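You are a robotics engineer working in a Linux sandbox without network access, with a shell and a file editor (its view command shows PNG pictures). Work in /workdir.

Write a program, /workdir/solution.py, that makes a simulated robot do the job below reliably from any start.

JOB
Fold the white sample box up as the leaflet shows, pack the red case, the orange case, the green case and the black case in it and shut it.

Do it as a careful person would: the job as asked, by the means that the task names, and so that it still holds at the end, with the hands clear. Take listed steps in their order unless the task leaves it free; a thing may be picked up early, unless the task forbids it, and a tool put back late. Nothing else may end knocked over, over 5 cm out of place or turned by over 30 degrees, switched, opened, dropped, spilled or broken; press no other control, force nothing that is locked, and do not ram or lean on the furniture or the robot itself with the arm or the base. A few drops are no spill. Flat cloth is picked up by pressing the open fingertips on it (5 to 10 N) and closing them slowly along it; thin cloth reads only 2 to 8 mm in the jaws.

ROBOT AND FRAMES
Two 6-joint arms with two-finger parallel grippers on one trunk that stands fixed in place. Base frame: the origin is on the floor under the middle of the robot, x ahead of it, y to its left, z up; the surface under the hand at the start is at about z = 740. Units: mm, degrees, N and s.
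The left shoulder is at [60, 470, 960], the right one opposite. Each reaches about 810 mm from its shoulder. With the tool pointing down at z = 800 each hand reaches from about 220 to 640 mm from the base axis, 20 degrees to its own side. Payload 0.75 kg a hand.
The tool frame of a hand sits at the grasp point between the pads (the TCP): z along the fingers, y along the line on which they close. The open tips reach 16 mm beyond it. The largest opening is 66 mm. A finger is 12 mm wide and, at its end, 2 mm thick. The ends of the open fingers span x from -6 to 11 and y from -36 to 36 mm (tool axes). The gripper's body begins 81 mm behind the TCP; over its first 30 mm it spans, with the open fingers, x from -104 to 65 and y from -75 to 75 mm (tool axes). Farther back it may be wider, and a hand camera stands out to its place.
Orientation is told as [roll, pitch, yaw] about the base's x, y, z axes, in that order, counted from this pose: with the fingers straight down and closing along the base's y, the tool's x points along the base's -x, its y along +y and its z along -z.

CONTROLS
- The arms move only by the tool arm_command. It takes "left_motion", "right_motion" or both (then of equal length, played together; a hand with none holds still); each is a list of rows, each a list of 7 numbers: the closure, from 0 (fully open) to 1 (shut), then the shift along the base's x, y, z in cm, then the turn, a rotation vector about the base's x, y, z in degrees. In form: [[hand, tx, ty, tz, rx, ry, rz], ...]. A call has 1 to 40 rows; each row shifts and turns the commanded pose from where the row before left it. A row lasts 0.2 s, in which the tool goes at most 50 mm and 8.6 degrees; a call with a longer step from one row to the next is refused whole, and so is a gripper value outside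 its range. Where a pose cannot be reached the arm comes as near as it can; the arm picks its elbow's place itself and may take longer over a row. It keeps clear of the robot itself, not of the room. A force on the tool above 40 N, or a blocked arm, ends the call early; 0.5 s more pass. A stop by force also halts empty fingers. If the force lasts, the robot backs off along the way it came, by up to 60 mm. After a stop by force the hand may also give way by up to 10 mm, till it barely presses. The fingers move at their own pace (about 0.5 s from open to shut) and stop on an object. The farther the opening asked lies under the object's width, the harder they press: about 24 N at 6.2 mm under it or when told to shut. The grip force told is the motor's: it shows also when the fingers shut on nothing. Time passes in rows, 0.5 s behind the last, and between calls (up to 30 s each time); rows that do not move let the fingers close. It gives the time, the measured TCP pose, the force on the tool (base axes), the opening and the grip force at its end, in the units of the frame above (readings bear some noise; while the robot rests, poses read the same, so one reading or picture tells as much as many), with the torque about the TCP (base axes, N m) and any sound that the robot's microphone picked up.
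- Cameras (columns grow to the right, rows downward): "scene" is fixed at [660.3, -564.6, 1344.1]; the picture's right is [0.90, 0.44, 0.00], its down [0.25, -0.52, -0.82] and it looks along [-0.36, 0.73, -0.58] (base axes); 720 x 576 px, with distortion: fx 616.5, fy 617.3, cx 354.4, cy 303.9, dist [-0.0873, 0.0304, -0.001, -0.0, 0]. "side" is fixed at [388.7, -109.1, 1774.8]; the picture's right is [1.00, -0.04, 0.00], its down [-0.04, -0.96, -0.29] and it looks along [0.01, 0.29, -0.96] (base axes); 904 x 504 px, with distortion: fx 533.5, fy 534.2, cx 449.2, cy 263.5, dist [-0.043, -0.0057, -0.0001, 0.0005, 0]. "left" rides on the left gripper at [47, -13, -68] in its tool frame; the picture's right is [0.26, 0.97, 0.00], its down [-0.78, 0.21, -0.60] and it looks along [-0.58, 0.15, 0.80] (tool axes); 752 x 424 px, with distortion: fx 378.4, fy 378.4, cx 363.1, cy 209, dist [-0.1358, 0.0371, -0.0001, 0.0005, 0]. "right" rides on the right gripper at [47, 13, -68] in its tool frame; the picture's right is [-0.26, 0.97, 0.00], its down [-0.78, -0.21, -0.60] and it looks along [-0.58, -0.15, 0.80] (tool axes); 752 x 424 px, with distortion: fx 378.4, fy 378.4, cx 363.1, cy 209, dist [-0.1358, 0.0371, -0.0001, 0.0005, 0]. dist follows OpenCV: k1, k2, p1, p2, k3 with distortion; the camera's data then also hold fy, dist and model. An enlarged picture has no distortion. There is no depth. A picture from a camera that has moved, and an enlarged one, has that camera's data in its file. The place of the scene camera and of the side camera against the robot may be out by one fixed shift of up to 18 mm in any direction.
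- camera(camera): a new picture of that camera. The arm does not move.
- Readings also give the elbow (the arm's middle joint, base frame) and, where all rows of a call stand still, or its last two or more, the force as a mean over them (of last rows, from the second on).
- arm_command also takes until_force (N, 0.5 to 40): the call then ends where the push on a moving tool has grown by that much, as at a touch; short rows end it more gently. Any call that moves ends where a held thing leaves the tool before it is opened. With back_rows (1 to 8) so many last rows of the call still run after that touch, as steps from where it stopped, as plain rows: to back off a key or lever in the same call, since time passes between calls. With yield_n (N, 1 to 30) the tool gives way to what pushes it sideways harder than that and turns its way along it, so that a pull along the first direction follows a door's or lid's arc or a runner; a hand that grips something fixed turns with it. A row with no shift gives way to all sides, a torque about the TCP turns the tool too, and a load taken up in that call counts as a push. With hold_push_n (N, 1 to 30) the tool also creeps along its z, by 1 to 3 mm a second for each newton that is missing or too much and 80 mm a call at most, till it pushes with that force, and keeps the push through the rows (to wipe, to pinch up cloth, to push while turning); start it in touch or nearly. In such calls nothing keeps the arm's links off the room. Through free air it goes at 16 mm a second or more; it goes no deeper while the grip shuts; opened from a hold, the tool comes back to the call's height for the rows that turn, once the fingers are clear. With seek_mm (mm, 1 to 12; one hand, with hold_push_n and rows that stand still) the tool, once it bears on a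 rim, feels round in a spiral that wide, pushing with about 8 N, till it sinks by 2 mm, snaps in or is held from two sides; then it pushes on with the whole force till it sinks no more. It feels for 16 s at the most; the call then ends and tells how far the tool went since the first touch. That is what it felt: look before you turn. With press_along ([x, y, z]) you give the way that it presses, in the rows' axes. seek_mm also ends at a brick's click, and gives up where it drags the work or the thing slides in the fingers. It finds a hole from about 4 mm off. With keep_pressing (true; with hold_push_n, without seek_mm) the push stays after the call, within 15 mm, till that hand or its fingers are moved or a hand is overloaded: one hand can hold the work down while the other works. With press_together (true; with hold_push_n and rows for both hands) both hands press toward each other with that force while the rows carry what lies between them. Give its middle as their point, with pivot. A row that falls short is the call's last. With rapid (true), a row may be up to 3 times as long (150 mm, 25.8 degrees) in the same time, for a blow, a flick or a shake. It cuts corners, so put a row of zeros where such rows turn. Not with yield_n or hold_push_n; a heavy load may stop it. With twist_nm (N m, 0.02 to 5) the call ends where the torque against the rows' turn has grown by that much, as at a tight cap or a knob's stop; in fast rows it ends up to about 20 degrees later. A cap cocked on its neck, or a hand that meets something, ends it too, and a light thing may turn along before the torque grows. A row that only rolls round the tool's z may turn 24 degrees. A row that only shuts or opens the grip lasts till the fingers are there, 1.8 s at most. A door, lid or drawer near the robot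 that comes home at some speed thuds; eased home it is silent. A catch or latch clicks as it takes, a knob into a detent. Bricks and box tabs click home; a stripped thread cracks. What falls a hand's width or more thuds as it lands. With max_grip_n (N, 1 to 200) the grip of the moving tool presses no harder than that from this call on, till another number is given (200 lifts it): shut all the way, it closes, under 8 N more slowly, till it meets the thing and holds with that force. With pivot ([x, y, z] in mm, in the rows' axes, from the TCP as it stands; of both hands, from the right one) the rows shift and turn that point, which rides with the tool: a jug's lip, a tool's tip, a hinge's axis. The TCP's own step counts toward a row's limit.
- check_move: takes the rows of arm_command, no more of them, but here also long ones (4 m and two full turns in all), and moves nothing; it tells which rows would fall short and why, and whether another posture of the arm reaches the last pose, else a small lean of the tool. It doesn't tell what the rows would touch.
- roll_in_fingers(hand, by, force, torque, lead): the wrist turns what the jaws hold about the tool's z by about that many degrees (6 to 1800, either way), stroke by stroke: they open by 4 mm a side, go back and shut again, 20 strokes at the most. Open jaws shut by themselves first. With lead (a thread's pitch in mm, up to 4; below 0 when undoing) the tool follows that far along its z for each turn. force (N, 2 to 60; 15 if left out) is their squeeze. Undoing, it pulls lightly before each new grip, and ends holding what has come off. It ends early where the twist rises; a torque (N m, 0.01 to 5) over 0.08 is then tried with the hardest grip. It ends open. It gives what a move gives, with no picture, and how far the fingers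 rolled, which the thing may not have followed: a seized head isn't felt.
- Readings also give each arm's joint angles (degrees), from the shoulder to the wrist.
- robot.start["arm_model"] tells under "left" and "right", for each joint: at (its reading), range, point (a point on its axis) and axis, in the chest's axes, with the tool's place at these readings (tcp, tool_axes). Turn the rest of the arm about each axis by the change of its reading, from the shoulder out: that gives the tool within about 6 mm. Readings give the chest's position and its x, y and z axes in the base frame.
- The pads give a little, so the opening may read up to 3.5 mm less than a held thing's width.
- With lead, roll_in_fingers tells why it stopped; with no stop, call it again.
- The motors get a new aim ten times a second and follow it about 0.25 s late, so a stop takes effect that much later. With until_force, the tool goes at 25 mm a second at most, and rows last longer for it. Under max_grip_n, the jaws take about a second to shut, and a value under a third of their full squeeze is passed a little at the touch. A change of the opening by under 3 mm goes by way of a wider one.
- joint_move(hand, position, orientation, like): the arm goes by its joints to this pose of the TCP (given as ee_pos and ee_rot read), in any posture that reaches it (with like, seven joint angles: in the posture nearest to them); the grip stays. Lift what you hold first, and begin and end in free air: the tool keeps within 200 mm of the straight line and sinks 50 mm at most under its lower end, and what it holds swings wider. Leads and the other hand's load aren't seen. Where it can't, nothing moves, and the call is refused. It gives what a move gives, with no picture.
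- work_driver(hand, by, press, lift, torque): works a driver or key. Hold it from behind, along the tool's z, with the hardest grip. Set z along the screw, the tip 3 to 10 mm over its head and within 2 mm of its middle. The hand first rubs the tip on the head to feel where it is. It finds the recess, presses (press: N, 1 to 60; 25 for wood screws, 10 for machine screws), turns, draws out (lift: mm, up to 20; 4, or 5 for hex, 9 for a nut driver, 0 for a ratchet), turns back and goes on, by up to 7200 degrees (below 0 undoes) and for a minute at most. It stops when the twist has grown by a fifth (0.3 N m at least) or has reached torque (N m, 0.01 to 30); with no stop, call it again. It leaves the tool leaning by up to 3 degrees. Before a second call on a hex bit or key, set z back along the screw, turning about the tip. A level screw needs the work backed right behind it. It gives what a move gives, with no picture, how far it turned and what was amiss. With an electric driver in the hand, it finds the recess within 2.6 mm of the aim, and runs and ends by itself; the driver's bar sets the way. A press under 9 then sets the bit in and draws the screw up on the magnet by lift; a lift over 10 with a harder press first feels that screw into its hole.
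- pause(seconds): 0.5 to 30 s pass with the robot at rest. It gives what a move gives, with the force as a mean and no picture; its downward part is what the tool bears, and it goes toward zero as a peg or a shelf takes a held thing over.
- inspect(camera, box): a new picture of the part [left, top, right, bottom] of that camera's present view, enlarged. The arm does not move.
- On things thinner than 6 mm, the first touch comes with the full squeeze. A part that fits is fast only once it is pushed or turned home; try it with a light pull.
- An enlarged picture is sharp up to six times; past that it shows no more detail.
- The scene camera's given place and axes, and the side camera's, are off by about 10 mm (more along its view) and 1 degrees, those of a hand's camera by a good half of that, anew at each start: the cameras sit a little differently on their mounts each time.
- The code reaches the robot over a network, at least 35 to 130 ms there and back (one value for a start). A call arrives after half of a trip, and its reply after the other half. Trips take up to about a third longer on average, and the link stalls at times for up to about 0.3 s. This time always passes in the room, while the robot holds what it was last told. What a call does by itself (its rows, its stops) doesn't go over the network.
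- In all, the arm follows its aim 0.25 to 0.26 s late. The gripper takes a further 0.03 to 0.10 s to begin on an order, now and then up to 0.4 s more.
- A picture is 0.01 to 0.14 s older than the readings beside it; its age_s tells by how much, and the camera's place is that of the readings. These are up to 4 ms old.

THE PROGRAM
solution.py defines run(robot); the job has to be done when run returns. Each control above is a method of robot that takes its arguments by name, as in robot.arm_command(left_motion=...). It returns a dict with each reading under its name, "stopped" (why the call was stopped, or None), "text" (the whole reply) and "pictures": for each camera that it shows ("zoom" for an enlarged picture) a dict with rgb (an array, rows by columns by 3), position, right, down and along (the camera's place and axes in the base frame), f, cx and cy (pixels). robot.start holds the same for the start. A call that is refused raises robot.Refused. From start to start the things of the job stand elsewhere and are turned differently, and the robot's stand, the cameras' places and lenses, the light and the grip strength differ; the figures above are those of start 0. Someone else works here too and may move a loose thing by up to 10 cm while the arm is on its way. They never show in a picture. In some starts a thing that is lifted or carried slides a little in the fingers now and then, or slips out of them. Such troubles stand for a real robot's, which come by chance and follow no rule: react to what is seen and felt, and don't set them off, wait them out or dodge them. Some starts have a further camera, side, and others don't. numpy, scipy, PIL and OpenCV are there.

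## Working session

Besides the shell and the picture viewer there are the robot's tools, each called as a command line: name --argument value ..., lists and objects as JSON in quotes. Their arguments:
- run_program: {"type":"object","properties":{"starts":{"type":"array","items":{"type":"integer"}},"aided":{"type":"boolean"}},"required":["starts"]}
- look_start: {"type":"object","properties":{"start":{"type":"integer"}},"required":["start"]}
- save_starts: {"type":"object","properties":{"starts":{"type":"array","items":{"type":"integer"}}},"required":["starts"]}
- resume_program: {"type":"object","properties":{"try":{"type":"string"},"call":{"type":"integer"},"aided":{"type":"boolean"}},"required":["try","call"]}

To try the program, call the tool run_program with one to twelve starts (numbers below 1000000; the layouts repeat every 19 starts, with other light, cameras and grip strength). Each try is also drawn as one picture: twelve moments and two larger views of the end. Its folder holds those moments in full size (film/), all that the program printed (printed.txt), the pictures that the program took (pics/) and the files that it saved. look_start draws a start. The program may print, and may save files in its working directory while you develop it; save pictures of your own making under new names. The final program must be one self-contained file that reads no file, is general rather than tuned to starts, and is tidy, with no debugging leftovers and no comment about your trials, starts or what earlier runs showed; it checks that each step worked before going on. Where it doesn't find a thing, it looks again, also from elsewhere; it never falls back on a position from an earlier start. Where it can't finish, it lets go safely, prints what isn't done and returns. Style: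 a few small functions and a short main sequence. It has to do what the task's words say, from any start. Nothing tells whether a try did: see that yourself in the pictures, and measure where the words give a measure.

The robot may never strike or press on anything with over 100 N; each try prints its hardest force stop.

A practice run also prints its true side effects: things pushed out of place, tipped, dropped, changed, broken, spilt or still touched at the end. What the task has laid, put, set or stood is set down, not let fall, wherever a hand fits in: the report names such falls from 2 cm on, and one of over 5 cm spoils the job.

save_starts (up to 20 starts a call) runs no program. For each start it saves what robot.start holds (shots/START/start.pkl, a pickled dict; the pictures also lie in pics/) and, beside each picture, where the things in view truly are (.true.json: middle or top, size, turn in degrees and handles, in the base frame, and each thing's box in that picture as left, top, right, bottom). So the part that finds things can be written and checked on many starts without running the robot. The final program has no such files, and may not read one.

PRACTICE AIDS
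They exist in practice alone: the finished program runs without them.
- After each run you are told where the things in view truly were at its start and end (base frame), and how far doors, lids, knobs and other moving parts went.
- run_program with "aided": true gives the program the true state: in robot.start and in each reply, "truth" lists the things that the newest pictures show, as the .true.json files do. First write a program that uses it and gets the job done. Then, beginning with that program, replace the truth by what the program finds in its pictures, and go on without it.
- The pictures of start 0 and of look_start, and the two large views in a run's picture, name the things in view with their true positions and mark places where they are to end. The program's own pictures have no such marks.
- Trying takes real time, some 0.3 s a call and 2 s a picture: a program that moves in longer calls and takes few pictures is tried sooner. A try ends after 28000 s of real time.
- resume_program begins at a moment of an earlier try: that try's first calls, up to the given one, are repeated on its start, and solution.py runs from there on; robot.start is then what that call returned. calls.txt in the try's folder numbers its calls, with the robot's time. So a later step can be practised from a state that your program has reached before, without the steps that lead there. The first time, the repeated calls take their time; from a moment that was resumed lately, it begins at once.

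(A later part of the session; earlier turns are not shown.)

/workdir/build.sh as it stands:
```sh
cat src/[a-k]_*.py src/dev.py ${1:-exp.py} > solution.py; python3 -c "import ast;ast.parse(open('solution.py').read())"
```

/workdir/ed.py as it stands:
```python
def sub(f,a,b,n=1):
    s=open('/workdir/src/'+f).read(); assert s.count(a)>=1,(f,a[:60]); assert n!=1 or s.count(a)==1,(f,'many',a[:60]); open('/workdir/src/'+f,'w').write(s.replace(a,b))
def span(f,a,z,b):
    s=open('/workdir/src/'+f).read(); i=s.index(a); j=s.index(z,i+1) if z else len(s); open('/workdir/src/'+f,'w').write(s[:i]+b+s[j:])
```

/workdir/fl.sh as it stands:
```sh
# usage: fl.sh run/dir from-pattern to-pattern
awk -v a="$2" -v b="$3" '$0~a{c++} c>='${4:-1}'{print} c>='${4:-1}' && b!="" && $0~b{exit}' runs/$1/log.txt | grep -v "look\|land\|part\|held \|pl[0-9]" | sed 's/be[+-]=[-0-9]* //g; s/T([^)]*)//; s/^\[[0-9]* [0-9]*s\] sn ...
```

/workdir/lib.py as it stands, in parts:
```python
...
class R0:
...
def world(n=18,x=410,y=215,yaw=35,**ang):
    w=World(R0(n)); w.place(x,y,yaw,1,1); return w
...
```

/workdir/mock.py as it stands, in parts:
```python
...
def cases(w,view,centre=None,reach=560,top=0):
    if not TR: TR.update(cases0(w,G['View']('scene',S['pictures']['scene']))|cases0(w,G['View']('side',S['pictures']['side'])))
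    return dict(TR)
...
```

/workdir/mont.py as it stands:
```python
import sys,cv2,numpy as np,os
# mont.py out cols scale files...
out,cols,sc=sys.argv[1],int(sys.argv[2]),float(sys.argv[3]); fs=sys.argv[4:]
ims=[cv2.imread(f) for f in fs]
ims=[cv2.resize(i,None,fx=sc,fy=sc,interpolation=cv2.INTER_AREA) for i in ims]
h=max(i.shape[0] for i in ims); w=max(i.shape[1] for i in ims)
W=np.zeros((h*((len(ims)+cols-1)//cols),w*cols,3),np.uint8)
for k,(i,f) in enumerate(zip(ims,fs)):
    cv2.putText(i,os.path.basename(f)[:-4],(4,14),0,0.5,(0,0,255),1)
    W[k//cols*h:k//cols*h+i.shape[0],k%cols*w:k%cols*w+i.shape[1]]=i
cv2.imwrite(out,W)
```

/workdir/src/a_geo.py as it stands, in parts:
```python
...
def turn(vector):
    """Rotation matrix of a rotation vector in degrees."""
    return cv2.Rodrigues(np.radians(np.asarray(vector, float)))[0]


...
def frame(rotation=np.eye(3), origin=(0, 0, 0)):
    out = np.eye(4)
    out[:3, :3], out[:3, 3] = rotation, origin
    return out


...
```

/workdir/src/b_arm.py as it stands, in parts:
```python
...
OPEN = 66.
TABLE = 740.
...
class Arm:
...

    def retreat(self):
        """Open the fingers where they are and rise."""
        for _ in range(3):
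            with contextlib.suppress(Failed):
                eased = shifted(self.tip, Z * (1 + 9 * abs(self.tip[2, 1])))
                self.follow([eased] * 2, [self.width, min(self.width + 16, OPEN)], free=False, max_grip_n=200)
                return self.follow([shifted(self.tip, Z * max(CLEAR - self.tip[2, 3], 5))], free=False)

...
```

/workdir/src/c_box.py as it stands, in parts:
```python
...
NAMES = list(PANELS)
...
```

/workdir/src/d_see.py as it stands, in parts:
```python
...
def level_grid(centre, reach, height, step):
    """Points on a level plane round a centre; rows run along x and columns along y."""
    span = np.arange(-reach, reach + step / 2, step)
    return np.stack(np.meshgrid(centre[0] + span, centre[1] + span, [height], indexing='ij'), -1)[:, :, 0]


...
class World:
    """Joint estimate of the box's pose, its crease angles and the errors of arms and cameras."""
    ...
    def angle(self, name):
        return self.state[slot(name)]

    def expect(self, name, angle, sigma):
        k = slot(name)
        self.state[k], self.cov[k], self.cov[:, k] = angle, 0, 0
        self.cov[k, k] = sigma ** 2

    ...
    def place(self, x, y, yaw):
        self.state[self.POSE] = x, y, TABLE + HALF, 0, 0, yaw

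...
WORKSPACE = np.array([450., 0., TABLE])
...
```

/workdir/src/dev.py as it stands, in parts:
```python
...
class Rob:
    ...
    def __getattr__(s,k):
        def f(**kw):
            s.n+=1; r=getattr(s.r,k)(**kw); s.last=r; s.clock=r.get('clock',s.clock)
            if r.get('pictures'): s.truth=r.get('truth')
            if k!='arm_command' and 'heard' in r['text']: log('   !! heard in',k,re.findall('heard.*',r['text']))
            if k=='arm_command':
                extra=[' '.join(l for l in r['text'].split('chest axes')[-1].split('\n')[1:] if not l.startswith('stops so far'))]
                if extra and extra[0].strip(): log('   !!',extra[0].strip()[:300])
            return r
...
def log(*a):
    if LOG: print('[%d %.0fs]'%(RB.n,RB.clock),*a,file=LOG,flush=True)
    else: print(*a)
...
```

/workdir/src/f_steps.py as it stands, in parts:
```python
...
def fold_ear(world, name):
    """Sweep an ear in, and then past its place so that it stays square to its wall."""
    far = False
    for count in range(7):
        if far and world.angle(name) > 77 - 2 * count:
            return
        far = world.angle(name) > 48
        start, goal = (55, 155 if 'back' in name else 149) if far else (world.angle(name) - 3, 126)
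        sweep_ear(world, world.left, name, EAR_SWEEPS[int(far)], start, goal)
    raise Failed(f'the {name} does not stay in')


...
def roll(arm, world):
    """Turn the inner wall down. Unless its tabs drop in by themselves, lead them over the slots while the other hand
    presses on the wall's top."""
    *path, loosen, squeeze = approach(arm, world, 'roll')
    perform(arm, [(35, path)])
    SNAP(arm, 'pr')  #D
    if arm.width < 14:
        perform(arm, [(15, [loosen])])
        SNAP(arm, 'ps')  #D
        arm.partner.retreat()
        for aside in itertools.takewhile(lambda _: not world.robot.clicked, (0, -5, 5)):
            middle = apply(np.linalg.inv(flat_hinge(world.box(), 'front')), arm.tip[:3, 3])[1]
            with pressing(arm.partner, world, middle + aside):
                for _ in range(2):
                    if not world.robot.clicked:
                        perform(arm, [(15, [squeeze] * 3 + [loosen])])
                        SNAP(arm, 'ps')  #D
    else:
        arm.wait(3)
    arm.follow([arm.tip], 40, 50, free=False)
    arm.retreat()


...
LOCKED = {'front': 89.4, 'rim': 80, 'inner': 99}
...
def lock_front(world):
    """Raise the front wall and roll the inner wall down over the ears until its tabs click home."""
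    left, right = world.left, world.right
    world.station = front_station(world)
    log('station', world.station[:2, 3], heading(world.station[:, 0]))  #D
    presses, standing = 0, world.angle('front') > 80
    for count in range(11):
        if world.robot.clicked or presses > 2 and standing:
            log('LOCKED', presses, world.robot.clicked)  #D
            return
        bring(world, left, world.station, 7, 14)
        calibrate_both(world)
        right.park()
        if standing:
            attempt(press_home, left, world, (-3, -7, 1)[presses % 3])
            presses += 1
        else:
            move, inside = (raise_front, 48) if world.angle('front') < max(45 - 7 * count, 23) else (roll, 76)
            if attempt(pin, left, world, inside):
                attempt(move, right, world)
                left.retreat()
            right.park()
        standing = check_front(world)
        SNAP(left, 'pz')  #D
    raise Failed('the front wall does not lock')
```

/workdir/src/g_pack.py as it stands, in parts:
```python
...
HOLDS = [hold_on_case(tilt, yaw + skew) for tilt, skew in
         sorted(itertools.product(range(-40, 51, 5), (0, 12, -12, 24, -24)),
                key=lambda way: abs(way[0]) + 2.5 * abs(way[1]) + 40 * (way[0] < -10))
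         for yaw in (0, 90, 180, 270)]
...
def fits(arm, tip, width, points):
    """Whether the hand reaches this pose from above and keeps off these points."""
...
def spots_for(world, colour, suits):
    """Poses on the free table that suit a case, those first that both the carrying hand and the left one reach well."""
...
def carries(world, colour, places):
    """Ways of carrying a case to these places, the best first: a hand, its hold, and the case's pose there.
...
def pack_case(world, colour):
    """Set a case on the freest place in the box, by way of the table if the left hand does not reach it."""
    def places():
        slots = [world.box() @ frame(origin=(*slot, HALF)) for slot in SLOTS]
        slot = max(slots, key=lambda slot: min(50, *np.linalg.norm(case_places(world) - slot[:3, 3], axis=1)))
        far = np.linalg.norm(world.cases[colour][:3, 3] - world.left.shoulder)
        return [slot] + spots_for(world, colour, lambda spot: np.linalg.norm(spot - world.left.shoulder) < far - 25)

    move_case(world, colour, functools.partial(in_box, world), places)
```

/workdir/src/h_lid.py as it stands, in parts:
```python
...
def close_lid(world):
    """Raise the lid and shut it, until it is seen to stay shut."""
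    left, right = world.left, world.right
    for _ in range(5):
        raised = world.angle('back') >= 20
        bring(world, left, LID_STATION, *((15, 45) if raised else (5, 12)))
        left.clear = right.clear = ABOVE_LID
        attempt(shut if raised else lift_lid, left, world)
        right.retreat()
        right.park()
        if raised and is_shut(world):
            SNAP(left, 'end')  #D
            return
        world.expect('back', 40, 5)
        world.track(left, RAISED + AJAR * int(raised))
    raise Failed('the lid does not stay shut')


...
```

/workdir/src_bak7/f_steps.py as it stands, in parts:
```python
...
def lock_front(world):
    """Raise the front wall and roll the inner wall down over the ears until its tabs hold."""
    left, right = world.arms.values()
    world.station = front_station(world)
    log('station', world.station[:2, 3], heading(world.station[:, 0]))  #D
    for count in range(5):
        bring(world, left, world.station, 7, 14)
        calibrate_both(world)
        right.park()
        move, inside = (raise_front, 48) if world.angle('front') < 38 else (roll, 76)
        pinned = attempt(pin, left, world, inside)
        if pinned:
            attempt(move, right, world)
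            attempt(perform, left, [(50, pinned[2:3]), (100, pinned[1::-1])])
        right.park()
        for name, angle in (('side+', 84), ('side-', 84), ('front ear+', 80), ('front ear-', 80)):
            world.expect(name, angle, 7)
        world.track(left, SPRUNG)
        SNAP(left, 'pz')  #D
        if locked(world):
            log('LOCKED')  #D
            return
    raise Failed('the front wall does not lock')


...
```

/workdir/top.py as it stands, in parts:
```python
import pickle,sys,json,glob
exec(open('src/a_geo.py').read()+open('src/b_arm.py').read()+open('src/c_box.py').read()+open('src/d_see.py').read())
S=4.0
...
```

```bash
cd /workdir; export OMP_NUM_THREADS=1 OPENBLAS_NUM_THREADS=1; cat lib.py; cat > t42.py <<'E'
from lib import *
w=World(R0(15)); pts=np.array([[0,0,2000.]])
for y in range(-480,481,60):
    row=[]
    for x in (170,190,210,230,250,280,320,500,560,620,680):
        s=''
        for arm in (w.right,w.left):
            n=0
            if np.hypot(x-60,y-470*arm.sign)<800:
              for yaw in range(0,90,15):
                case=frame(turn(Z*yaw),(x,y,TABLE))
                n+=any(fits(arm,case@h,OPEN,pts) for h in HOLDS)
            s+=str(n)
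        row.append(s)
    print('%5d'%y,' '.join(row),flush=True)
E
timeout 500 python3 t42.py; tail -30 runs/076_start129/printed.txt | head -5
```

```text
import sys,os,pickle,numpy as np,cv2,glob
src=''.join(open(f).read() for f in sorted(glob.glob('/workdir/src/[a-k]_*.py'))+['/workdir/src/dev.py'])
exec(compile(src,'src','exec'))
class R0:
    def __init__(s,n): s.start=pickle.load(open('/workdir/shots/%d/start.pkl'%n,'rb'))
def world(n=18,x=410,y=215,yaw=35,**ang):
    w=World(R0(n)); w.place(x,y,yaw,1,1); return w
def qs(a,path):
    Q=np.array([a.joints_for(p[0]) for st in path for p in st[1]]); return Q.min(0),Q.max(0)
 -480 00 00 50 60 60 60 60 60 60 60 60
 -420 00 00 50 60 60 60 60 60 60 60 60
 -360 00 00 50 60 60 60 60 60 60 60 60
 -300 00 00 50 60 60 60 60 60 60 60 60
 -240 00 00 50 60 60 60 60 60 60 60 60
 -180 00 00 50 60 62 64 65 60 60 60 60
 -120 00 00 50 65 65 66 66 60 60 60 60
  -60 00 00 53 66 66 66 66 66 60 60 00
    0 00 00 55 66 66 66 66 66 66 00 00
   60 00 00 35 66 66 66 66 66 06 06 00
  120 00 00 05 56 56 66 66 06 06 06 06
  180 00 00 05 06 26 46 56 06 06 06 06
  240 00 00 05 06 06 06 06 06 06 06 06
  300 00 00 05 06 06 06 06 06 06 06 06
  360 00 00 05 06 06 06 06 06 06 06 06
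  420 00 00 05 06 06 06 06 06 06 06 06
  480 00 00 05 06 06 06 06 06 06 06 06
Not done: could not pack the red case (no hand can take the red case), so the later steps are left undone too.
```

```bash
cd /workdir; python3 mont.py v/m.png 2 0.8 runs/076_start119/dbg/350_zpr.jpg runs/076_start119/dbg/351_ypr.jpg runs/076_start119/dbg/362_ypp.jpg $(ls runs/076_start129/film/* | tail -1)
```

```text
(no output)
```

View /workdir/v/m.png

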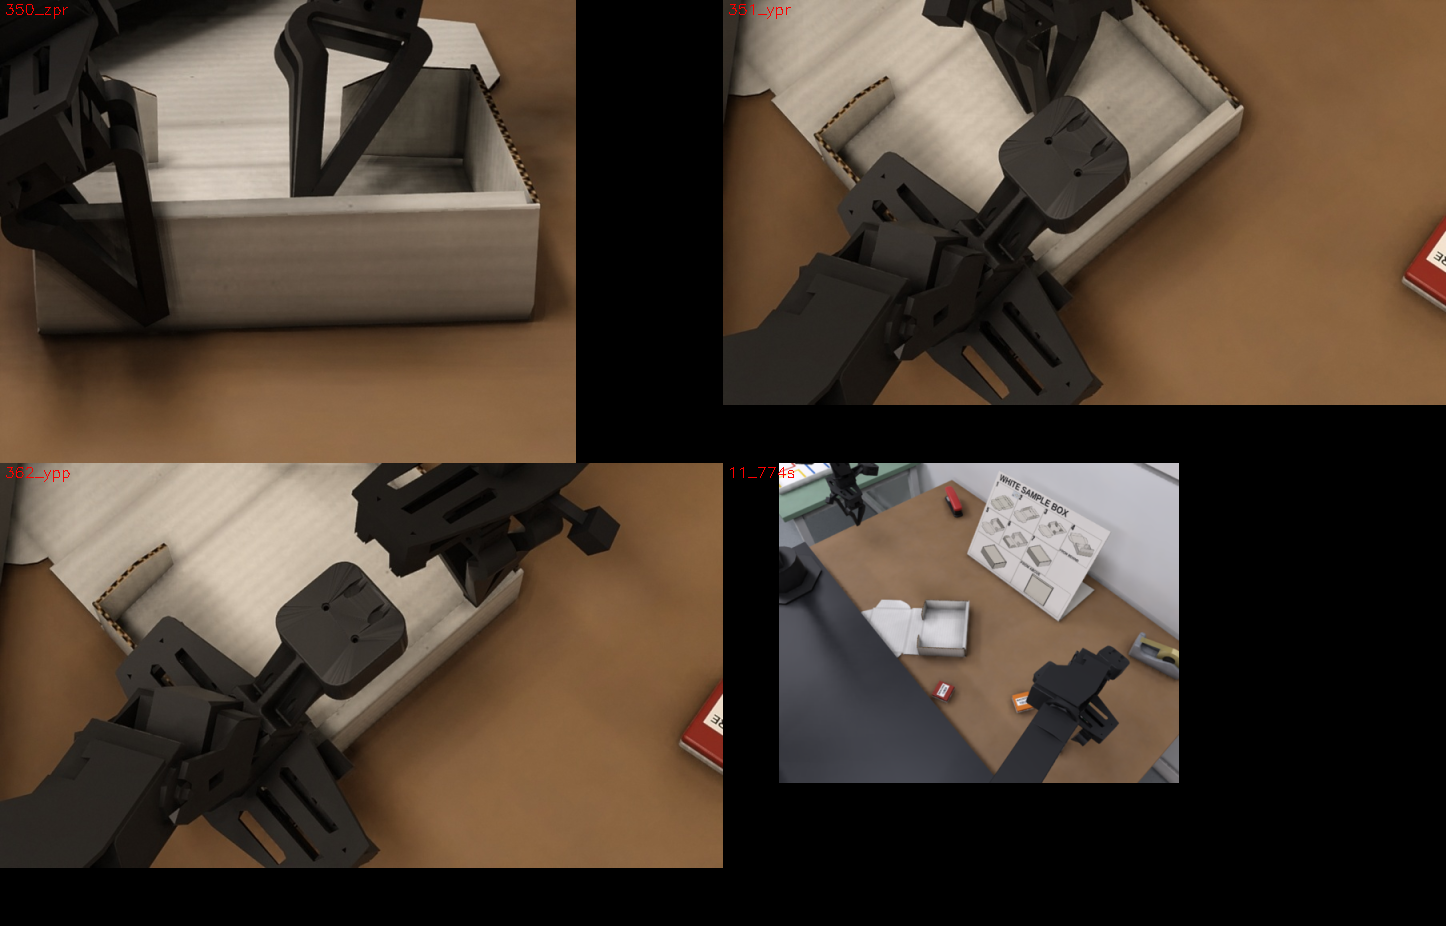

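```bash
cd /workdir; for d in 075_start101 075_start110 075_start77 076_start119 076_start122 076_start127 076_start124; do echo == $d; awk '/anchor tip/{c=1} c' runs/$d/log.txt | grep -E "snap|look left" | sed 's/^\[[0-9]* [0-9]*s\] //; s/T([^)]*)//; s/E([^)]*)//' | grep -oE "^(snap \w+|look)|(bk|lid|flap)[=~][0-9-]+" | tr '\n' ' ' | sed 's/snap/|/g' | cut -c1-600; echo; done
```

```text
== 075_start101
| lift lid=38 flap=56 | rest bk=24 flap=56 look bk=24 lid=19 flap=56 | o5 bk=54 lid=54 | over bk=91 lid=67 flap=56 | t5 bk=91 lid=66 flap=56 | t bk=84 lid=74 flap=104 | t bk=85 lid=78 flap=104 | t bk=87 lid=78 flap=111 | tucked bk=87 lid=79 flap=92 | home bk=87 lid=96 flap=84 | up bk=87 lid=96 flap=84 | end bk=87 lid=96 flap=84 

== 075_start110
| lift bk=57 lid=25 | rest bk=27 lid=10 flap=52 look bk=27 lid=10 flap=52 | o5 bk=72 lid=34 | over bk=91 lid=67 flap=52 | t5 bk=91 lid=65 flap=52 | t bk=84 lid=72 flap=127 | t bk=85 lid=78 flap=119 | t bk=86 lid=79 flap=120 | tucked bk=88 lid=77 flap=94 | home bk=88 lid=88 flap=90 | up bk=87 lid=89 flap=89 | end bk=87 lid=89 flap=89 

== 075_start77
| lift lid=70 flap=54 | rest bk=12 flap=54 look lid~38 bk~4 bk=12 lid=27 flap=54 look lid~35 bk~7 bk=12 lid=27 flap=54 look bk=12 lid=27 flap=54 | lift bk=66 lid=22 flap=49 | rest lid=19 flap=49 look lid~44 bk~13 bk=33 lid=19 flap=49 look bk=33 lid=19 flap=49 | o5 bk=58 lid=52 | over bk=91 lid=68 flap=49 | t5 bk=91 lid=68 flap=49 | t bk=85 lid=75 flap=126 | t bk=87 lid=74 flap=122 | t bk=86 lid=81 flap=126 | tucked bk=86 lid=86 flap=91 | home bk=88 lid=95 flap=85 | up bk=87 lid=96 flap=84 | end bk=87 lid=96 flap=84 

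== 076_start119
| lift lid=69 flap=56 | rest flap=56 look bk=15 lid=27 flap=56 | lift bk=72 lid=16 flap=51 | rest lid=16 flap=51 look bk=36 lid=16 flap=51 | o5 bk=61 lid=48 | over bk=91 lid=67 flap=51 | t5 bk=91 lid=67 flap=51 | t bk=85 lid=75 flap=99 | t bk=85 lid=78 flap=105 | t bk=86 lid=82 flap=115 | tucked bk=86 lid=84 flap=91 | home bk=87 lid=96 flap=84 | up bk=87 lid=96 flap=84 | end bk=87 lid=96 flap=84 

== 076_start122
| lift bk=68 lid=16 flap=55 | rest lid=8 flap=55 look bk=34 lid=8 flap=55 | o5 bk=77 lid=16 | over bk=91 lid=66 flap=55 | t5 bk=91 lid=65 flap=55 | t bk=84 lid=73 flap=103 | t bk=85 lid=78 flap=101 | t bk=87 lid=83 flap=98 | tucked bk=86 lid=86 flap=90 | home bk=87 lid=96 flap=82 | up bk=87 lid=96 flap=82 | end bk=87 lid=96 flap=82 

== 076_start127
| lift lid=28 flap=54 | rest lid=14 flap=54 look bk=29 lid=14 flap=54 | o5 bk=65 lid=36 | over bk=91 lid=65 flap=54 | t5 bk=91 lid=65 flap=54 | t bk=84 lid=74 flap=98 | t bk=86 lid=78 flap=93 | t bk=86 lid=85 flap=98 | tucked bk=86 lid=86 flap=90 | home bk=87 lid=96 flap=84 | up bk=87 lid=96 flap=84 | end bk=87 lid=96 flap=84 

== 076_start124
| lift bk=74 lid=8 flap=53 | rest bk=36 flap=53 look lid~23 bk~22 bk=36 flap=53 look bk=36 flap=53 | o5 bk=82 lid=6 | over bk=91 lid=66 flap=52 | t5 bk=91 lid=66 flap=52 | t bk=87 lid=70 flap=106 | t bk=85 lid=77 flap=103 | t bk=86 lid=87 flap=90 | tucked bk=86 lid=86 flap=90 | home bk=87 lid=96 flap=84 | up bk=87 lid=96 flap=84 | end bk=87 lid=96 flap=84 
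```

```bash
cd /workdir; export OMP_NUM_THREADS=1 OPENBLAS_NUM_THREADS=1; cat > e2.py <<'E'
from ed import *
sub('b_arm.py','''    def retreat(self):
        """Open the fingers where they are and rise."""''','''    def retreat(self, by=16):
        """Open the fingers by this much where they are and rise."""''')
sub('b_arm.py','min(self.width + 16, OPEN)','min(self.width + by, OPEN)')
sub('f_steps.py','arm.partner.retreat()','arm.partner.retreat(0)')
sub('f_steps.py','''                left.retreat()''','''                left.retreat(0)''')
sub('f_steps.py','''    """Sweep an ear in, and then past its place so that it stays square to its wall."""
    far = False
    for count in range(7):
        if far and world.angle(name) > 77 - 2 * count:
            return
        far = world.angle(name) > 48
        start, goal = (55, 155 if 'back' in name else 149) if far else (world.angle(name) - 3, 126)
''','''    """Sweep an ear in, and then past its place so that it stays square to its wall. A back ear that leans out
    would jam the back wall."""
    far, (wanted, peak) = False, (86, 155) if 'back' in name else (79, 149)
    for count in range(7):
        if far and world.angle(name) > wanted - 3 * count:
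            return
        far = world.angle(name) > 48
        start, goal = (55, peak) if far else (world.angle(name) - 3, 126)
''')
sub('h_lid.py','''    for _ in range(5):
        raised = world.angle('back') >= 20
''','''    for count in range(5):
        raised = world.angle('back') >= (25 if count < 2 else 18)
''')
sub('g_pack.py','''    def places():
        slots''','''    def awkward(point):
        return np.linalg.norm(point - world.left.shoulder) + 3 * max(310 - point[0], 0)

    def places():
        slots''')
sub('g_pack.py','''        far = np.linalg.norm(world.cases[colour][:3, 3] - world.left.shoulder)
        return [slot] + spots_for(world, colour, lambda spot: np.linalg.norm(spot - world.left.shoulder) < far - 25)
''','''        case = world.cases[colour][:3, 3]
        return [slot] + spots_for(world, colour, lambda spot: awkward(spot) < awkward(case) - 25) + \\
            spots_for(world, colour, lambda spot: np.linalg.norm(spot - case) > 40)
''')
sub('dev.py','''            if k=='arm_command':
''','''            if r.get('stopped') and 'force' in r['stopped']: log('   stopforce',r['left_contact_force'],r['right_contact_force'],r['left_joint angles'],r['left_gripper_width'],r['left_gripper_force'])
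            if k=='arm_command':
''')
E
python3 e2.py; sh build.sh
cat > t43.py <<'E'
from lib import *
w=World(R0(15)); w.place(355,46,47)
for n,a in (LOCKED|dict.fromkeys(NAMES[1:7],88)).items(): w.expect(n,a,1)
w.room=level_grid(WORKSPACE,300,TABLE,20.).reshape(-1,3); w.room=w.room[w.room[:,0]<540]
import time
for xy in ((231,-115),(215,-150),(237,-220),(430,-120),(330,-120),(420,-60),(280,-90)):
  for yaw in (25,55,85):
    w.cases={'red':frame(turn(Z*yaw),(*xy,TABLE)),'orange':frame(origin=(373,-279,TABLE))}
    def mc(world,colour,placed,places):
        t=time.time(); ways=list(itertools.islice(carries(world,colour,places()),1))
        print(xy,yaw,[(a.side,round(np.degrees(np.arccos(-h[2,2]))),t_[:2,3]) for a,h,t_ in ways],'%.1fs'%(time.time()-t))
    import lib; lib.move_case=mc; lib.pack_case(w,'red')
E
timeout 300 python3 t43.py; G='ERR|FAIL|END|carry' python3 mock.py 15 | cut -c1-150
```

```text
(231, -115) 25 [('right', 25, array([ 330., -120.]))] 0.8s
(231, -115) 55 [('right', 50, array([ 330., -120.]))] 0.6s
(231, -115) 85 [('right', 25, array([ 330., -120.]))] 0.6s
(215, -150) 25 [('right', 50, array([ 330., -120.]))] 0.5s
(215, -150) 55 [('right', 50, array([ 330., -120.]))] 0.6s
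(215, -150) 85 [('right', 50, array([ 330., -120.]))] 0.7s
(237, -220) 25 [('right', 25, array([ 330., -120.]))] 0.6s
(237, -220) 55 [('right', 45, array([ 330., -120.]))] 0.5s
(237, -220) 85 [('right', 40, array([ 330., -120.]))] 0.6s
(430, -120) 25 [('right', 0, array([450., -20.]))] 0.4s
(430, -120) 55 [('right', 0, array([450., -20.]))] 0.4s
(430, -120) 85 [('right', 0, array([450., -20.]))] 0.4s
(330, -120) 25 [('left', 20, array([304.,  47.]))] 0.4s
(330, -120) 55 [('left', 20, array([304.,  47.]))] 0.3s
(330, -120) 85 [('left', 20, array([304.,  47.]))] 0.3s
(420, -60) 25 [('left', 15, array([304.,  47.]))] 0.3s
(420, -60) 55 [('left', 15, array([304.,  47.]))] 0.3s
(420, -60) 85 [('left', 15, array([304.,  47.]))] 0.4s
(280, -90) 25 [('left', 10, array([304.,  47.]))] 0.4s
(280, -90) 55 [('left', 10, array([304.,  47.]))] 0.5s
(280, -90) 85 [('left', 10, array([304.,  47.]))] 0.4s
Not done: could not shut the lid (the lid does not stay shut), so the later steps are left undone too.
[335 629s] carry red right [ 224.4 -345.1] tilt 35 [ 330. -100.]
[351 649s] carry red left [ 330. -100.] tilt 15 [329.1  42.8]
[369 672s] carry orange right [ 358.7 -301.1] tilt 0 [ 330. -100.]
[388 692s] carry orange left [ 330. -100.] tilt 15 [377.2  90.9]
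[405 712s] carry green right [ 455. -424.] tilt 0 [ 330. -100.]
[423 733s] carry green left [ 330. -100.] tilt 15 [365.9   6.1]
[440 752s] carry black right [ 344.5 -429.3] tilt 0 [ 330. -100.]
[453 771s] carry black left [ 330. -100.] tilt 15 [413.9  54.1]
[746 1304s] STEP FAILED the lid does not stay shut
[751 1310s] END
```

```bash
cd /workdir; export OMP_NUM_THREADS=1 OPENBLAS_NUM_THREADS=1; cat > e3.py <<'E'
from ed import *
sub('g_pack.py','''        return [slot] + spots_for(world, colour, lambda spot: awkward(spot) < awkward(case) - 25) + \\
            spots_for(world, colour, lambda spot: np.linalg.norm(spot - case) > 40)
''','''        return [slot] + (spots_for(world, colour, lambda spot: awkward(spot) < awkward(case) - 25) or
                         spots_for(world, colour, lambda spot: np.linalg.norm(spot - case) > 40))
''')
E
python3 e3.py; sh build.sh; timeout 300 python3 t43.py | sed -n '1p;10p;13p'; G='ERR|FAIL|END' python3 mock.py 4 | cut -c1-150; cp -r src src_bak14
```

```text
(231, -115) 25 [('right', 25, array([ 330., -120.]))] 0.6s
(430, -120) 25 [('right', 0, array([450., -20.]))] 0.3s
(330, -120) 25 [('left', 20, array([304.,  47.]))] 0.3s
Not done: could not shut the lid (the lid does not stay shut), so the later steps are left undone too.
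[685 1217s] STEP FAILED the lid does not stay shut
[690 1223s] END
```

run_program --starts '[118,129,133,134,135,136,138,144,147,149,150,151]' --aided true

```text
start 118: the program ran to its end; ended at 1194 s after 671 calls; force stops 2, the hardest at 40 N; side effects: none; picture: runs/077_start118/film.png
truly, at the start (base frame, mm): white sample box middle [361.0, 115.0, 741.0], turned 35.0 degrees; case middle [580.0, -141.0, 748.0], turned 159.0 degrees; white sample box inside top [360.0, 117.0, 743.0], turned 35.0 degrees; case middle [544.0, -23.0, 748.0], turned 53.0 degrees; case middle [506.0, -97.0, 748.0], turned 97.0 degrees; case middle [625.0, 75.0, 748.0], turned 104.0 degrees; white sample box back wall middle [309.0, 190.0, 741.0], turned to -0.0 degrees (shut 90.0, open 0.0); white sample box left side middle [272.0, 54.0, 741.0], turned to 0.0 degrees (shut 90.0, open 0.0); white sample box left back ear middle [221.0, 128.0, 741.0], turned to 0.0 degrees (shut 90.0, open 0.0); white sample box front wall middle [413.0, 41.0, 741.0], turned to -0.0 degrees (shut 90.0, open 0.0); white sample box right side middle [450.0, 177.0, 741.0], turned to 0.0 degrees (shut 90.0, open 0.0); white sample box left front ear middle [325.0, -22.0, 741.0], turned to -0.0 degrees (shut 90.0, open 0.0); white sample box right back ear middle [398.0, 251.0, 741.0], turned to 0.0 degrees (shut 90.0, open 0.0); white sample box wall top middle [427.0, 20.0, 741.0], turned to -0.0 degrees (shut 90.0, open 0.0); white sample box lid middle [261.0, 260.0, 741.0], turned to 0.0 degrees (shut 90.0, open 0.0); white sample box left lid wing middle [179.0, 207.0, 741.0], turned to 0.0 degrees (shut 90.0, open 0.0)
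truly, at the end (base frame, mm): white sample box middle [440.0, 61.0, 741.0], turned 7.0 degrees; white sample box inside top [440.0, 63.0, 743.0], turned 7.0 degrees; box leaflet middle [603.0, 421.0, 873.0], turned -43.0 degrees; white sample box left back ear middle [370.0, 119.0, 763.0], turned to 89.3 degrees (shut 90.0, open 0.0); white sample box back wall middle [432.0, 131.0, 763.0], turned to 87.2 degrees (shut 90.0, open 0.0); white sample box right back ear middle [494.0, 134.0, 763.0], turned to 89.3 degrees (shut 90.0, open 0.0); white sample box lid middle [439.0, 68.0, 781.0], turned to 95.5 degrees (shut 90.0, open 0.0); white sample box left lid wing middle [358.0, 56.0, 765.0], turned to 89.3 degrees (shut 90.0, open 0.0); white sample box left side middle [354.0, 50.0, 763.0], turned to 89.7 degrees (shut 90.0, open 0.0); white sample box right lid wing middle [521.0, 76.0, 765.0], turned to 91.0 degrees (shut 90.0, open 0.0); white sample box right side middle [526.0, 72.0, 763.0], turned to 89.7 degrees (shut 90.0, open 0.0)
truly, parts that move: white sample box back wall turns from 90 (shut) to 0 (open) degrees: -0 at the start, -0.7 to 90.6 on the way, 87.2 at the end; white sample box left side turns from 90 (shut) to 0 (open) degrees: 0 at the start, 0 to 146.5 on the way, 89.7 at the end; white sample box left back ear turns from 90 (shut) to 0 (open) degrees: 0 at the start, -27.9 to 146.3 on the way, 89.3 at the end; white sample box front wall turns from 90 (shut) to 0 (open) degrees: -0 at the start, -0.1 to 90 on the way, 89.3 at the end; white sample box right side turns from 90 (shut) to 0 (open) degrees: 0 at the start, 0 to 138.4 on the way, 89.7 at the end; white sample box left front ear turns from 90 (shut) to 0 (open) degrees: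 -0 at the start, -27.9 to 147.5 on the way, 89.5 at the end; white sample box right back ear turns from 90 (shut) to 0 (open) degrees: 0 at the start, -8.4 to 151.9 on the way, 89.3 at the end; white sample box wall top turns from 90 (shut) to 0 (open) degrees: -0 at the start, -0 to 95.3 on the way, 90.4 at the end
The box is folded, packed and shut.

start 129: the program ran to its end; ended at 342 s after 165 calls; force stops 2, the hardest at 40 N; side effects: sample box right side is still touched; picture: runs/077_start129/film.png
truly, at the start (base frame, mm): white sample box middle [459.0, 81.0, 741.0], turned 148.0 degrees; case middle [240.0, -319.0, 748.0], turned 108.0 degrees; white sample box inside top [459.0, 80.0, 743.0], turned 148.0 degrees; case middle [373.0, -274.0, 748.0], turned -25.0 degrees; case middle [469.0, -395.0, 748.0], turned -134.0 degrees; case middle [360.0, -401.0, 748.0], turned 115.0 degrees; white sample box right lid wing middle [281.0, -17.0, 741.0], turned to 0.0 degrees (shut 90.0, open 0.0); white sample box right back ear middle [320.0, 63.0, 741.0], turned to 0.0 degrees (shut 90.0, open 0.0); white sample box lid middle [365.0, -67.0, 741.0], turned to 0.0 degrees (shut 90.0, open 0.0); white sample box back wall middle [411.0, 5.0, 741.0], turned to -0.0 degrees (shut 90.0, open 0.0); white sample box lid flap middle [322.0, -136.0, 741.0], turned to 0.0 degrees (shut 90.0, open 0.0); white sample box right side middle [368.0, 139.0, 741.0], turned to 0.0 degrees (shut 90.0, open 0.0); white sample box left lid wing middle [446.0, -122.0, 741.0], turned to 0.0 degrees (shut 90.0, open 0.0); white sample box left back ear middle [502.0, -52.0, 741.0], turned to 0.0 degrees (shut 90.0, open 0.0); white sample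 box right front ear middle [418.0, 218.0, 741.0], turned to -0.0 degrees (shut 90.0, open 0.0); white sample box left side middle [551.0, 23.0, 741.0], turned to 0.0 degrees (shut 90.0, open 0.0)
truly, at the end (base frame, mm): white sample box middle [288.0, 325.0, 742.0], turned -144.0 degrees; case middle [240.0, -319.0, 748.0], turned 108.0 degrees; white sample box inside top [289.0, 323.0, 743.0], turned -144.0 degrees; case middle [373.0, -274.0, 748.0], turned -25.0 degrees; case middle [469.0, -395.0, 748.0], turned -134.0 degrees; case middle [360.0, -401.0, 748.0], turned 115.0 degrees; white sample box left front ear middle [311.0, 455.0, 762.0], turned to -12.6 degrees (shut 90.0, open 0.0); white sample box left side middle [360.0, 376.0, 763.0], turned to 85.0 degrees (shut 90.0, open 0.0); white sample box front wall middle [235.0, 398.0, 742.0], turned to -0.1 degrees (shut 90.0, open 0.0); white sample box wall top middle [221.0, 419.0, 742.0], turned to 0.6 degrees (shut 90.0, open 0.0); white sample box right front ear middle [197.0, 344.0, 766.0], turned to 83.3 degrees (shut 90.0, open 0.0); white sample box inner wall middle [206.0, 438.0, 742.0], turned to 0.5 degrees (shut 90.0, open 0.0); white sample box left back ear middle [417.0, 307.0, 762.0], turned to -12.6 degrees (shut 90.0, open 0.0); white sample box right side middle [216.0, 272.0, 763.0], turned to 82.3 degrees (shut 90.0, open 0.0); white sample box back wall middle [341.0, 251.0, 741.0], turned to 0.0 degrees (shut 90.0, open 0.0); white sample box right back ear middle [272.0, 202.0, 763.0], turned to 9.3 degrees (shut 90.0, open 0.0)
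truly, parts that move: white sample box right lid wing turns from 90 (shut) to 0 (open) degrees: 0 at the start, 0 to 0.6 on the way, 0.5 at the end; white sample box right back ear turns from 90 (shut) to 0 (open) degrees: 0 at the start, -0.1 to 21.6 on the way, 9.3 at the end; white sample box lid turns from 90 (shut) to 0 (open) degrees: 0 at the start, -0.1 to 0 on the way, -0 at the end; white sample box back wall turns from 90 (shut) to 0 (open) degrees: -0 at the start, -0 to 1.9 on the way, 0 at the end; white sample box lid flap turns from 90 (shut) to 0 (open) degrees: 0 at the start, 0 to 0 on the way, 0 at the end; white sample box right side turns from 90 (shut) to 0 (open) degrees: 0 at the start, 0 to 134.1 on the way, 82.3 at the end; white sample box left lid wing turns from 90 (shut) to 0 (open) degrees: 0 at the start, 0 to 0.2 on the way, 0.2 at the end; white sample box left back ear turns from 90 (shut) to 0 (open) degrees: 0 at the start, -28 to 0.6 on the way, -12.6 at the end
Not done: could not fold in the back ear+ (the box was lost from sight), so the later steps are left undone too.

start 133: the program ran to its end; ended at 694 s after 368 calls; force stops 1, the hardest at 40 N; side effects: none; picture: runs/077_start133/film.png
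truly, at the start (base frame, mm): white sample box middle [357.0, 299.0, 741.0], turned 34.0 degrees; case middle [430.0, -50.0, 748.0], turned 120.0 degrees; white sample box inside top [356.0, 301.0, 743.0], turned 34.0 degrees; case middle [616.0, 78.0, 748.0], turned -78.0 degrees; case middle [488.0, -157.0, 748.0], turned 27.0 degrees; case middle [350.0, 34.0, 748.0], turned 108.0 degrees; box leaflet middle [552.0, 486.0, 873.0], turned -47.0 degrees; white sample box right side middle [446.0, 360.0, 741.0], turned to 0.0 degrees (shut 90.0, open 0.0); white sample box right back ear middle [395.0, 434.0, 741.0], turned to 0.0 degrees (shut 90.0, open 0.0); white sample box back wall middle [306.0, 374.0, 741.0], turned to -0.0 degrees (shut 90.0, open 0.0); white sample box right front ear middle [498.0, 283.0, 741.0], turned to -0.0 degrees (shut 90.0, open 0.0); white sample box right lid wing middle [337.0, 502.0, 741.0], turned to 0.0 degrees (shut 90.0, open 0.0); white sample box front wall middle [407.0, 224.0, 741.0], turned to -0.0 degrees (shut 90.0, open 0.0); white sample box left front ear middle [319.0, 162.0, 741.0], turned to -0.0 degrees (shut 90.0, open 0.0); white sample box lid middle [258.0, 445.0, 741.0], turned to 0.0 degrees (shut 90.0, open 0.0); white sample box wall top middle [421.0, 203.0, 741.0], turned to -0.0 degrees (shut 90.0, open 0.0)
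truly, at the end (base frame, mm): white sample box middle [391.0, 190.0, 741.0], turned 34.0 degrees; case middle [343.0, 202.0, 751.0], turned 124.0 degrees; white sample box inside top [390.0, 191.0, 743.0], turned 34.0 degrees; case middle [688.0, 80.0, 748.0], turned -79.0 degrees; case middle [488.0, -157.0, 748.0], turned 27.0 degrees; case middle [350.0, 34.0, 748.0], turned 108.0 degrees; white sample box right lid wing middle [371.0, 393.0, 742.0], turned to 0.3 degrees (shut 90.0, open 0.0); white sample box lid flap middle [246.0, 403.0, 742.0], turned to 0.0 degrees (shut 90.0, open 0.0); white sample box lid middle [292.0, 336.0, 742.0], turned to -0.0 degrees (shut 90.0, open 0.0); white sample box right back ear middle [404.0, 282.0, 763.0], turned to 81.8 degrees (shut 90.0, open 0.0); white sample box back wall middle [340.0, 265.0, 742.0], turned to 0.0 degrees (shut 90.0, open 0.0); white sample box left lid wing middle [209.0, 283.0, 742.0], turned to 0.2 degrees (shut 90.0, open 0.0); white sample box left back ear middle [301.0, 211.0, 763.0], turned to 85.2 degrees (shut 90.0, open 0.0); white sample box right side middle [463.0, 239.0, 763.0], turned to 89.1 degrees (shut 90.0, open 0.0); box leaflet middle [603.0, 505.0, 873.0], turned -51.0 degrees; white sample box left side middle [319.0, 141.0, 763.0], turned to 89.1 degrees (shut 90.0, open 0.0)
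truly, parts that move: white sample box right side turns from 90 (shut) to 0 (open) degrees: 0 at the start, 0 to 145.4 on the way, 89.1 at the end; white sample box right back ear turns from 90 (shut) to 0 (open) degrees: 0 at the start, -27.3 to 144.3 on the way, 81.8 at the end; white sample box back wall turns from 90 (shut) to 0 (open) degrees: -0 at the start, -0.5 to 0.8 on the way, 0 at the end; white sample box right front ear turns from 90 (shut) to 0 (open) degrees: -0 at the start, -27.3 to 134.7 on the way, 89.5 at the end; white sample box right lid wing turns from 90 (shut) to 0 (open) degrees: 0 at the start, 0 to 0.3 on the way, 0.3 at the end; white sample box front wall turns from 90 (shut) to 0 (open) degrees: -0 at the start, -0.1 to 90.7 on the way, 89.3 at the end; white sample box left front ear turns from 90 (shut) to 0 (open) degrees: -0 at the start, -6.9 to 151.9 on the way, 89.5 at the end; white sample box lid turns from 90 (shut) to 0 (open) degrees: 0 at the start, -0.5 to 0.1 on the way, -0 at the end
Not done: could not pack the orange case (no hand can take the orange case), so the later steps are left undone too.

start 134: the program ran to its end; ended at 1339 s after 688 calls; force stops 1, the hardest at 40 N; side effects: none; picture: runs/077_start134/film.png
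truly, at the start (base frame, mm): white sample box middle [389.0, 82.0, 741.0], turned -12.0 degrees; case middle [350.0, -318.0, 748.0], turned -83.0 degrees; white sample box inside top [390.0, 84.0, 743.0], turned -12.0 degrees; case middle [487.0, -347.0, 748.0], turned 65.0 degrees; case middle [564.0, -251.0, 748.0], turned 138.0 degrees; case middle [295.0, -386.0, 748.0], turned 80.0 degrees; white sample box front wall middle [371.0, -6.0, 741.0], turned to -0.0 degrees (shut 90.0, open 0.0); white sample box wall top middle [366.0, -31.0, 741.0], turned to -0.0 degrees (shut 90.0, open 0.0); white sample box inner wall middle [361.0, -55.0, 741.0], turned to 0.0 degrees (shut 90.0, open 0.0); white sample box left front ear middle [265.0, 13.0, 741.0], turned to -0.0 degrees (shut 90.0, open 0.0); white sample box left side middle [283.0, 104.0, 741.0], turned to 0.0 degrees (shut 90.0, open 0.0); white sample box right front ear middle [476.0, -30.0, 741.0], turned to -0.0 degrees (shut 90.0, open 0.0); white sample box right side middle [495.0, 60.0, 741.0], turned to 0.0 degrees (shut 90.0, open 0.0); white sample box back wall middle [408.0, 171.0, 741.0], turned to -0.0 degrees (shut 90.0, open 0.0); white sample box left back ear middle [302.0, 193.0, 741.0], turned to 0.0 degrees (shut 90.0, open 0.0); white sample box right back ear middle [513.0, 149.0, 741.0], turned to 0.0 degrees (shut 90.0, open 0.0)
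truly, at the end (base frame, mm): white sample box middle [420.0, 53.0, 741.0], turned 7.0 degrees; white sample box inside top [420.0, 55.0, 743.0], turned 7.0 degrees; white sample box back wall middle [411.0, 123.0, 763.0], turned to 87.2 degrees (shut 90.0, open 0.0); white sample box lid middle [419.0, 60.0, 781.0], turned to 95.7 degrees (shut 90.0, open 0.0); white sample box left lid wing middle [338.0, 48.0, 765.0], turned to 88.7 degrees (shut 90.0, open 0.0); white sample box left side middle [334.0, 42.0, 763.0], turned to 89.7 degrees (shut 90.0, open 0.0); white sample box right lid wing middle [502.0, 69.0, 765.0], turned to 87.5 degrees (shut 90.0, open 0.0); white sample box right side middle [506.0, 64.0, 763.0], turned to 89.7 degrees (shut 90.0, open 0.0)
truly, parts that move: white sample box front wall turns from 90 (shut) to 0 (open) degrees: -0 at the start, -0.2 to 90 on the way, 89.3 at the end; white sample box wall top turns from 90 (shut) to 0 (open) degrees: -0 at the start, -0 to 96.8 on the way, 85.5 at the end; white sample box inner wall turns from 90 (shut) to 0 (open) degrees: 0 at the start, -7.3 to 109.7 on the way, 93.5 at the end; white sample box left front ear turns from 90 (shut) to 0 (open) degrees: -0 at the start, -24.5 to 150.6 on the way, 89.5 at the end; white sample box left side turns from 90 (shut) to 0 (open) degrees: 0 at the start, 0 to 144.7 on the way, 89.7 at the end; white sample box right front ear turns from 90 (shut) to 0 (open) degrees: -0 at the start, -14.7 to 144.2 on the way, 89.6 at the end; white sample box right side turns from 90 (shut) to 0 (open) degrees: 0 at the start, 0 to 142.3 on the way, 89.7 at the end; white sample box back wall turns from 90 (shut) to 0 (open) degrees: -0 at the start,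 -0.3 to 90.6 on the way, 87.2 at the end
The box is folded, packed and shut.

start 135: the program ran to its end; ended at 1177 s after 617 calls; force stops 1, the hardest at 40 N; side effects: none; picture: runs/077_start135/film.png
truly, at the start (base frame, mm): white sample box middle [395.0, 187.0, 741.0], turned 58.0 degrees; case middle [609.0, 96.0, 748.0], turned -73.0 degrees; white sample box inside top [394.0, 188.0, 743.0], turned 58.0 degrees; case middle [322.0, 13.0, 748.0], turned -127.0 degrees; case middle [440.0, -96.0, 748.0], turned -160.0 degrees; case middle [579.0, -37.0, 748.0], turned 42.0 degrees; white sample box back wall middle [318.0, 235.0, 741.0], turned to -0.0 degrees (shut 90.0, open 0.0); white sample box left front ear middle [418.0, 47.0, 741.0], turned to -0.0 degrees (shut 90.0, open 0.0); white sample box right side middle [452.0, 279.0, 741.0], turned to 0.0 degrees (shut 90.0, open 0.0); white sample box right back ear middle [375.0, 326.0, 741.0], turned to 0.0 degrees (shut 90.0, open 0.0); white sample box left side middle [339.0, 95.0, 741.0], turned to 0.0 degrees (shut 90.0, open 0.0); white sample box front wall middle [473.0, 140.0, 741.0], turned to -0.0 degrees (shut 90.0, open 0.0); white sample box lid middle [245.0, 279.0, 741.0], turned to 0.0 degrees (shut 90.0, open 0.0); white sample box right front ear middle [531.0, 231.0, 741.0], turned to -0.0 degrees (shut 90.0, open 0.0); white sample box left back ear middle [262.0, 142.0, 741.0], turned to 0.0 degrees (shut 90.0, open 0.0); white sample box wall top middle [494.0, 127.0, 741.0], turned to -0.0 degrees (shut 90.0, open 0.0)
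truly, at the end (base frame, mm): white sample box middle [425.0, 62.0, 741.0], turned 8.0 degrees; white sample box inside top [425.0, 64.0, 743.0], turned 8.0 degrees; box leaflet middle [441.0, 577.0, 873.0], turned -51.0 degrees; white sample box left back ear middle [354.0, 118.0, 763.0], turned to 89.3 degrees (shut 90.0, open 0.0); white sample box back wall middle [415.0, 131.0, 763.0], turned to 87.2 degrees (shut 90.0, open 0.0); white sample box lid middle [424.0, 69.0, 781.0], turned to 95.6 degrees (shut 90.0, open 0.0); white sample box left lid wing middle [342.0, 55.0, 765.0], turned to 88.7 degrees (shut 90.0, open 0.0); white sample box left side middle [339.0, 50.0, 763.0], turned to 89.7 degrees (shut 90.0, open 0.0); white sample box right lid wing middle [504.0, 78.0, 765.0], turned to 93.1 degrees (shut 90.0, open 0.0); white sample box right side middle [511.0, 74.0, 763.0], turned to 89.7 degrees (shut 90.0, open 0.0)
truly, parts that move: white sample box back wall turns from 90 (shut) to 0 (open) degrees: -0 at the start, -0.4 to 90.6 on the way, 87.2 at the end; white sample box left front ear turns from 90 (shut) to 0 (open) degrees: -0 at the start, -18.4 to 146 on the way, 89.5 at the end; white sample box right side turns from 90 (shut) to 0 (open) degrees: 0 at the start, 0 to 147.8 on the way, 89.7 at the end; white sample box right back ear turns from 90 (shut) to 0 (open) degrees: 0 at the start, -34.4 to 151.8 on the way, 89.3 at the end; white sample box left side turns from 90 (shut) to 0 (open) degrees: 0 at the start, 0 to 142.6 on the way, 89.7 at the end; white sample box front wall turns from 90 (shut) to 0 (open) degrees: -0 at the start, -0.2 to 89.9 on the way, 89.3 at the end; white sample box lid turns from 90 (shut) to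 0 (open) degrees: 0 at the start, -0.5 to 95.7 on the way, 95.6 at the end; white sample box right front ear turns from 90 (shut) to 0 (open) degrees: -0 at the start, -34.4 to 146.3 on the way, 89.5 at the end
The box is folded, packed and shut.

start 136: the program ran to its end; ended at 1126 s after 619 calls; force stops 2, the hardest at 40 N; side effects: none; picture: runs/077_start136/film.png
truly, at the start (base frame, mm): white sample box middle [343.0, 183.0, 741.0], turned 60.0 degrees; case middle [511.0, -56.0, 748.0], turned 40.0 degrees; white sample box inside top [342.0, 184.0, 743.0], turned 60.0 degrees; case middle [595.0, 125.0, 748.0], turned -33.0 degrees; case middle [413.0, -26.0, 748.0], turned 163.0 degrees; case middle [576.0, -194.0, 748.0], turned 42.0 degrees; white sample box left front ear middle [369.0, 43.0, 741.0], turned to -0.0 degrees (shut 90.0, open 0.0); white sample box left side middle [289.0, 90.0, 741.0], turned to 0.0 degrees (shut 90.0, open 0.0); white sample box front wall middle [422.0, 137.0, 741.0], turned to -0.0 degrees (shut 90.0, open 0.0); white sample box back wall middle [265.0, 229.0, 741.0], turned to -0.0 degrees (shut 90.0, open 0.0); white sample box left back ear middle [211.0, 136.0, 741.0], turned to 0.0 degrees (shut 90.0, open 0.0); white sample box wall top middle [443.0, 124.0, 741.0], turned to -0.0 degrees (shut 90.0, open 0.0); white sample box inner wall middle [464.0, 112.0, 741.0], turned to 0.0 degrees (shut 90.0, open 0.0); white sample box right side middle [398.0, 276.0, 741.0], turned to 0.0 degrees (shut 90.0, open 0.0); white sample box right front ear middle [478.0, 229.0, 741.0], turned to -0.0 degrees (shut 90.0, open 0.0); white sample box right back ear middle [321.0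, 322.0, 741.0], turned to 0.0 degrees (shut 90.0, open 0.0)
truly, at the end (base frame, mm): white sample box middle [426.0, 63.0, 741.0], turned 7.0 degrees; white sample box inside top [426.0, 65.0, 743.0], turned 7.0 degrees; box leaflet middle [548.0, 448.0, 873.0], turned -46.0 degrees; white sample box left back ear middle [356.0, 121.0, 763.0], turned to 89.4 degrees (shut 90.0, open 0.0); white sample box back wall middle [417.0, 133.0, 763.0], turned to 87.2 degrees (shut 90.0, open 0.0); white sample box lid middle [425.0, 70.0, 781.0], turned to 95.7 degrees (shut 90.0, open 0.0); white sample box left lid wing middle [344.0, 58.0, 765.0], turned to 89.0 degrees (shut 90.0, open 0.0); white sample box left side middle [340.0, 52.0, 763.0], turned to 90.0 degrees (shut 90.0, open 0.0); white sample box right lid wing middle [506.0, 79.0, 765.0], turned to 91.4 degrees (shut 90.0, open 0.0); white sample box right side middle [512.0, 75.0, 763.0], turned to 90.4 degrees (shut 90.0, open 0.0)
truly, parts that move: white sample box left front ear turns from 90 (shut) to 0 (open) degrees: -0 at the start, -48.4 to 149.5 on the way, 89.5 at the end; white sample box left side turns from 90 (shut) to 0 (open) degrees: 0 at the start, 0 to 151.5 on the way, 90 at the end; white sample box front wall turns from 90 (shut) to 0 (open) degrees: -0 at the start, -0.3 to 89.9 on the way, 89.3 at the end; white sample box back wall turns from 90 (shut) to 0 (open) degrees: -0 at the start, -0.4 to 90.6 on the way, 87.2 at the end; white sample box left back ear turns from 90 (shut) to 0 (open) degrees: 0 at the start, -48.3 to 151.5 on the way, 89.4 at the end; white sample box wall top turns from 90 (shut) to 0 (open) degrees: -0 at the start, -0 to 96.3 on the way, 93.9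 at the end; white sample box inner wall turns from 90 (shut) to 0 (open) degrees: 0 at the start, -2.9 to 108.1 on the way, 85.1 at the end; white sample box right side turns from 90 (shut) to 0 (open) degrees: 0 at the start, 0 to 153.6 on the way, 90.4 at the end
The box is folded, packed and shut.

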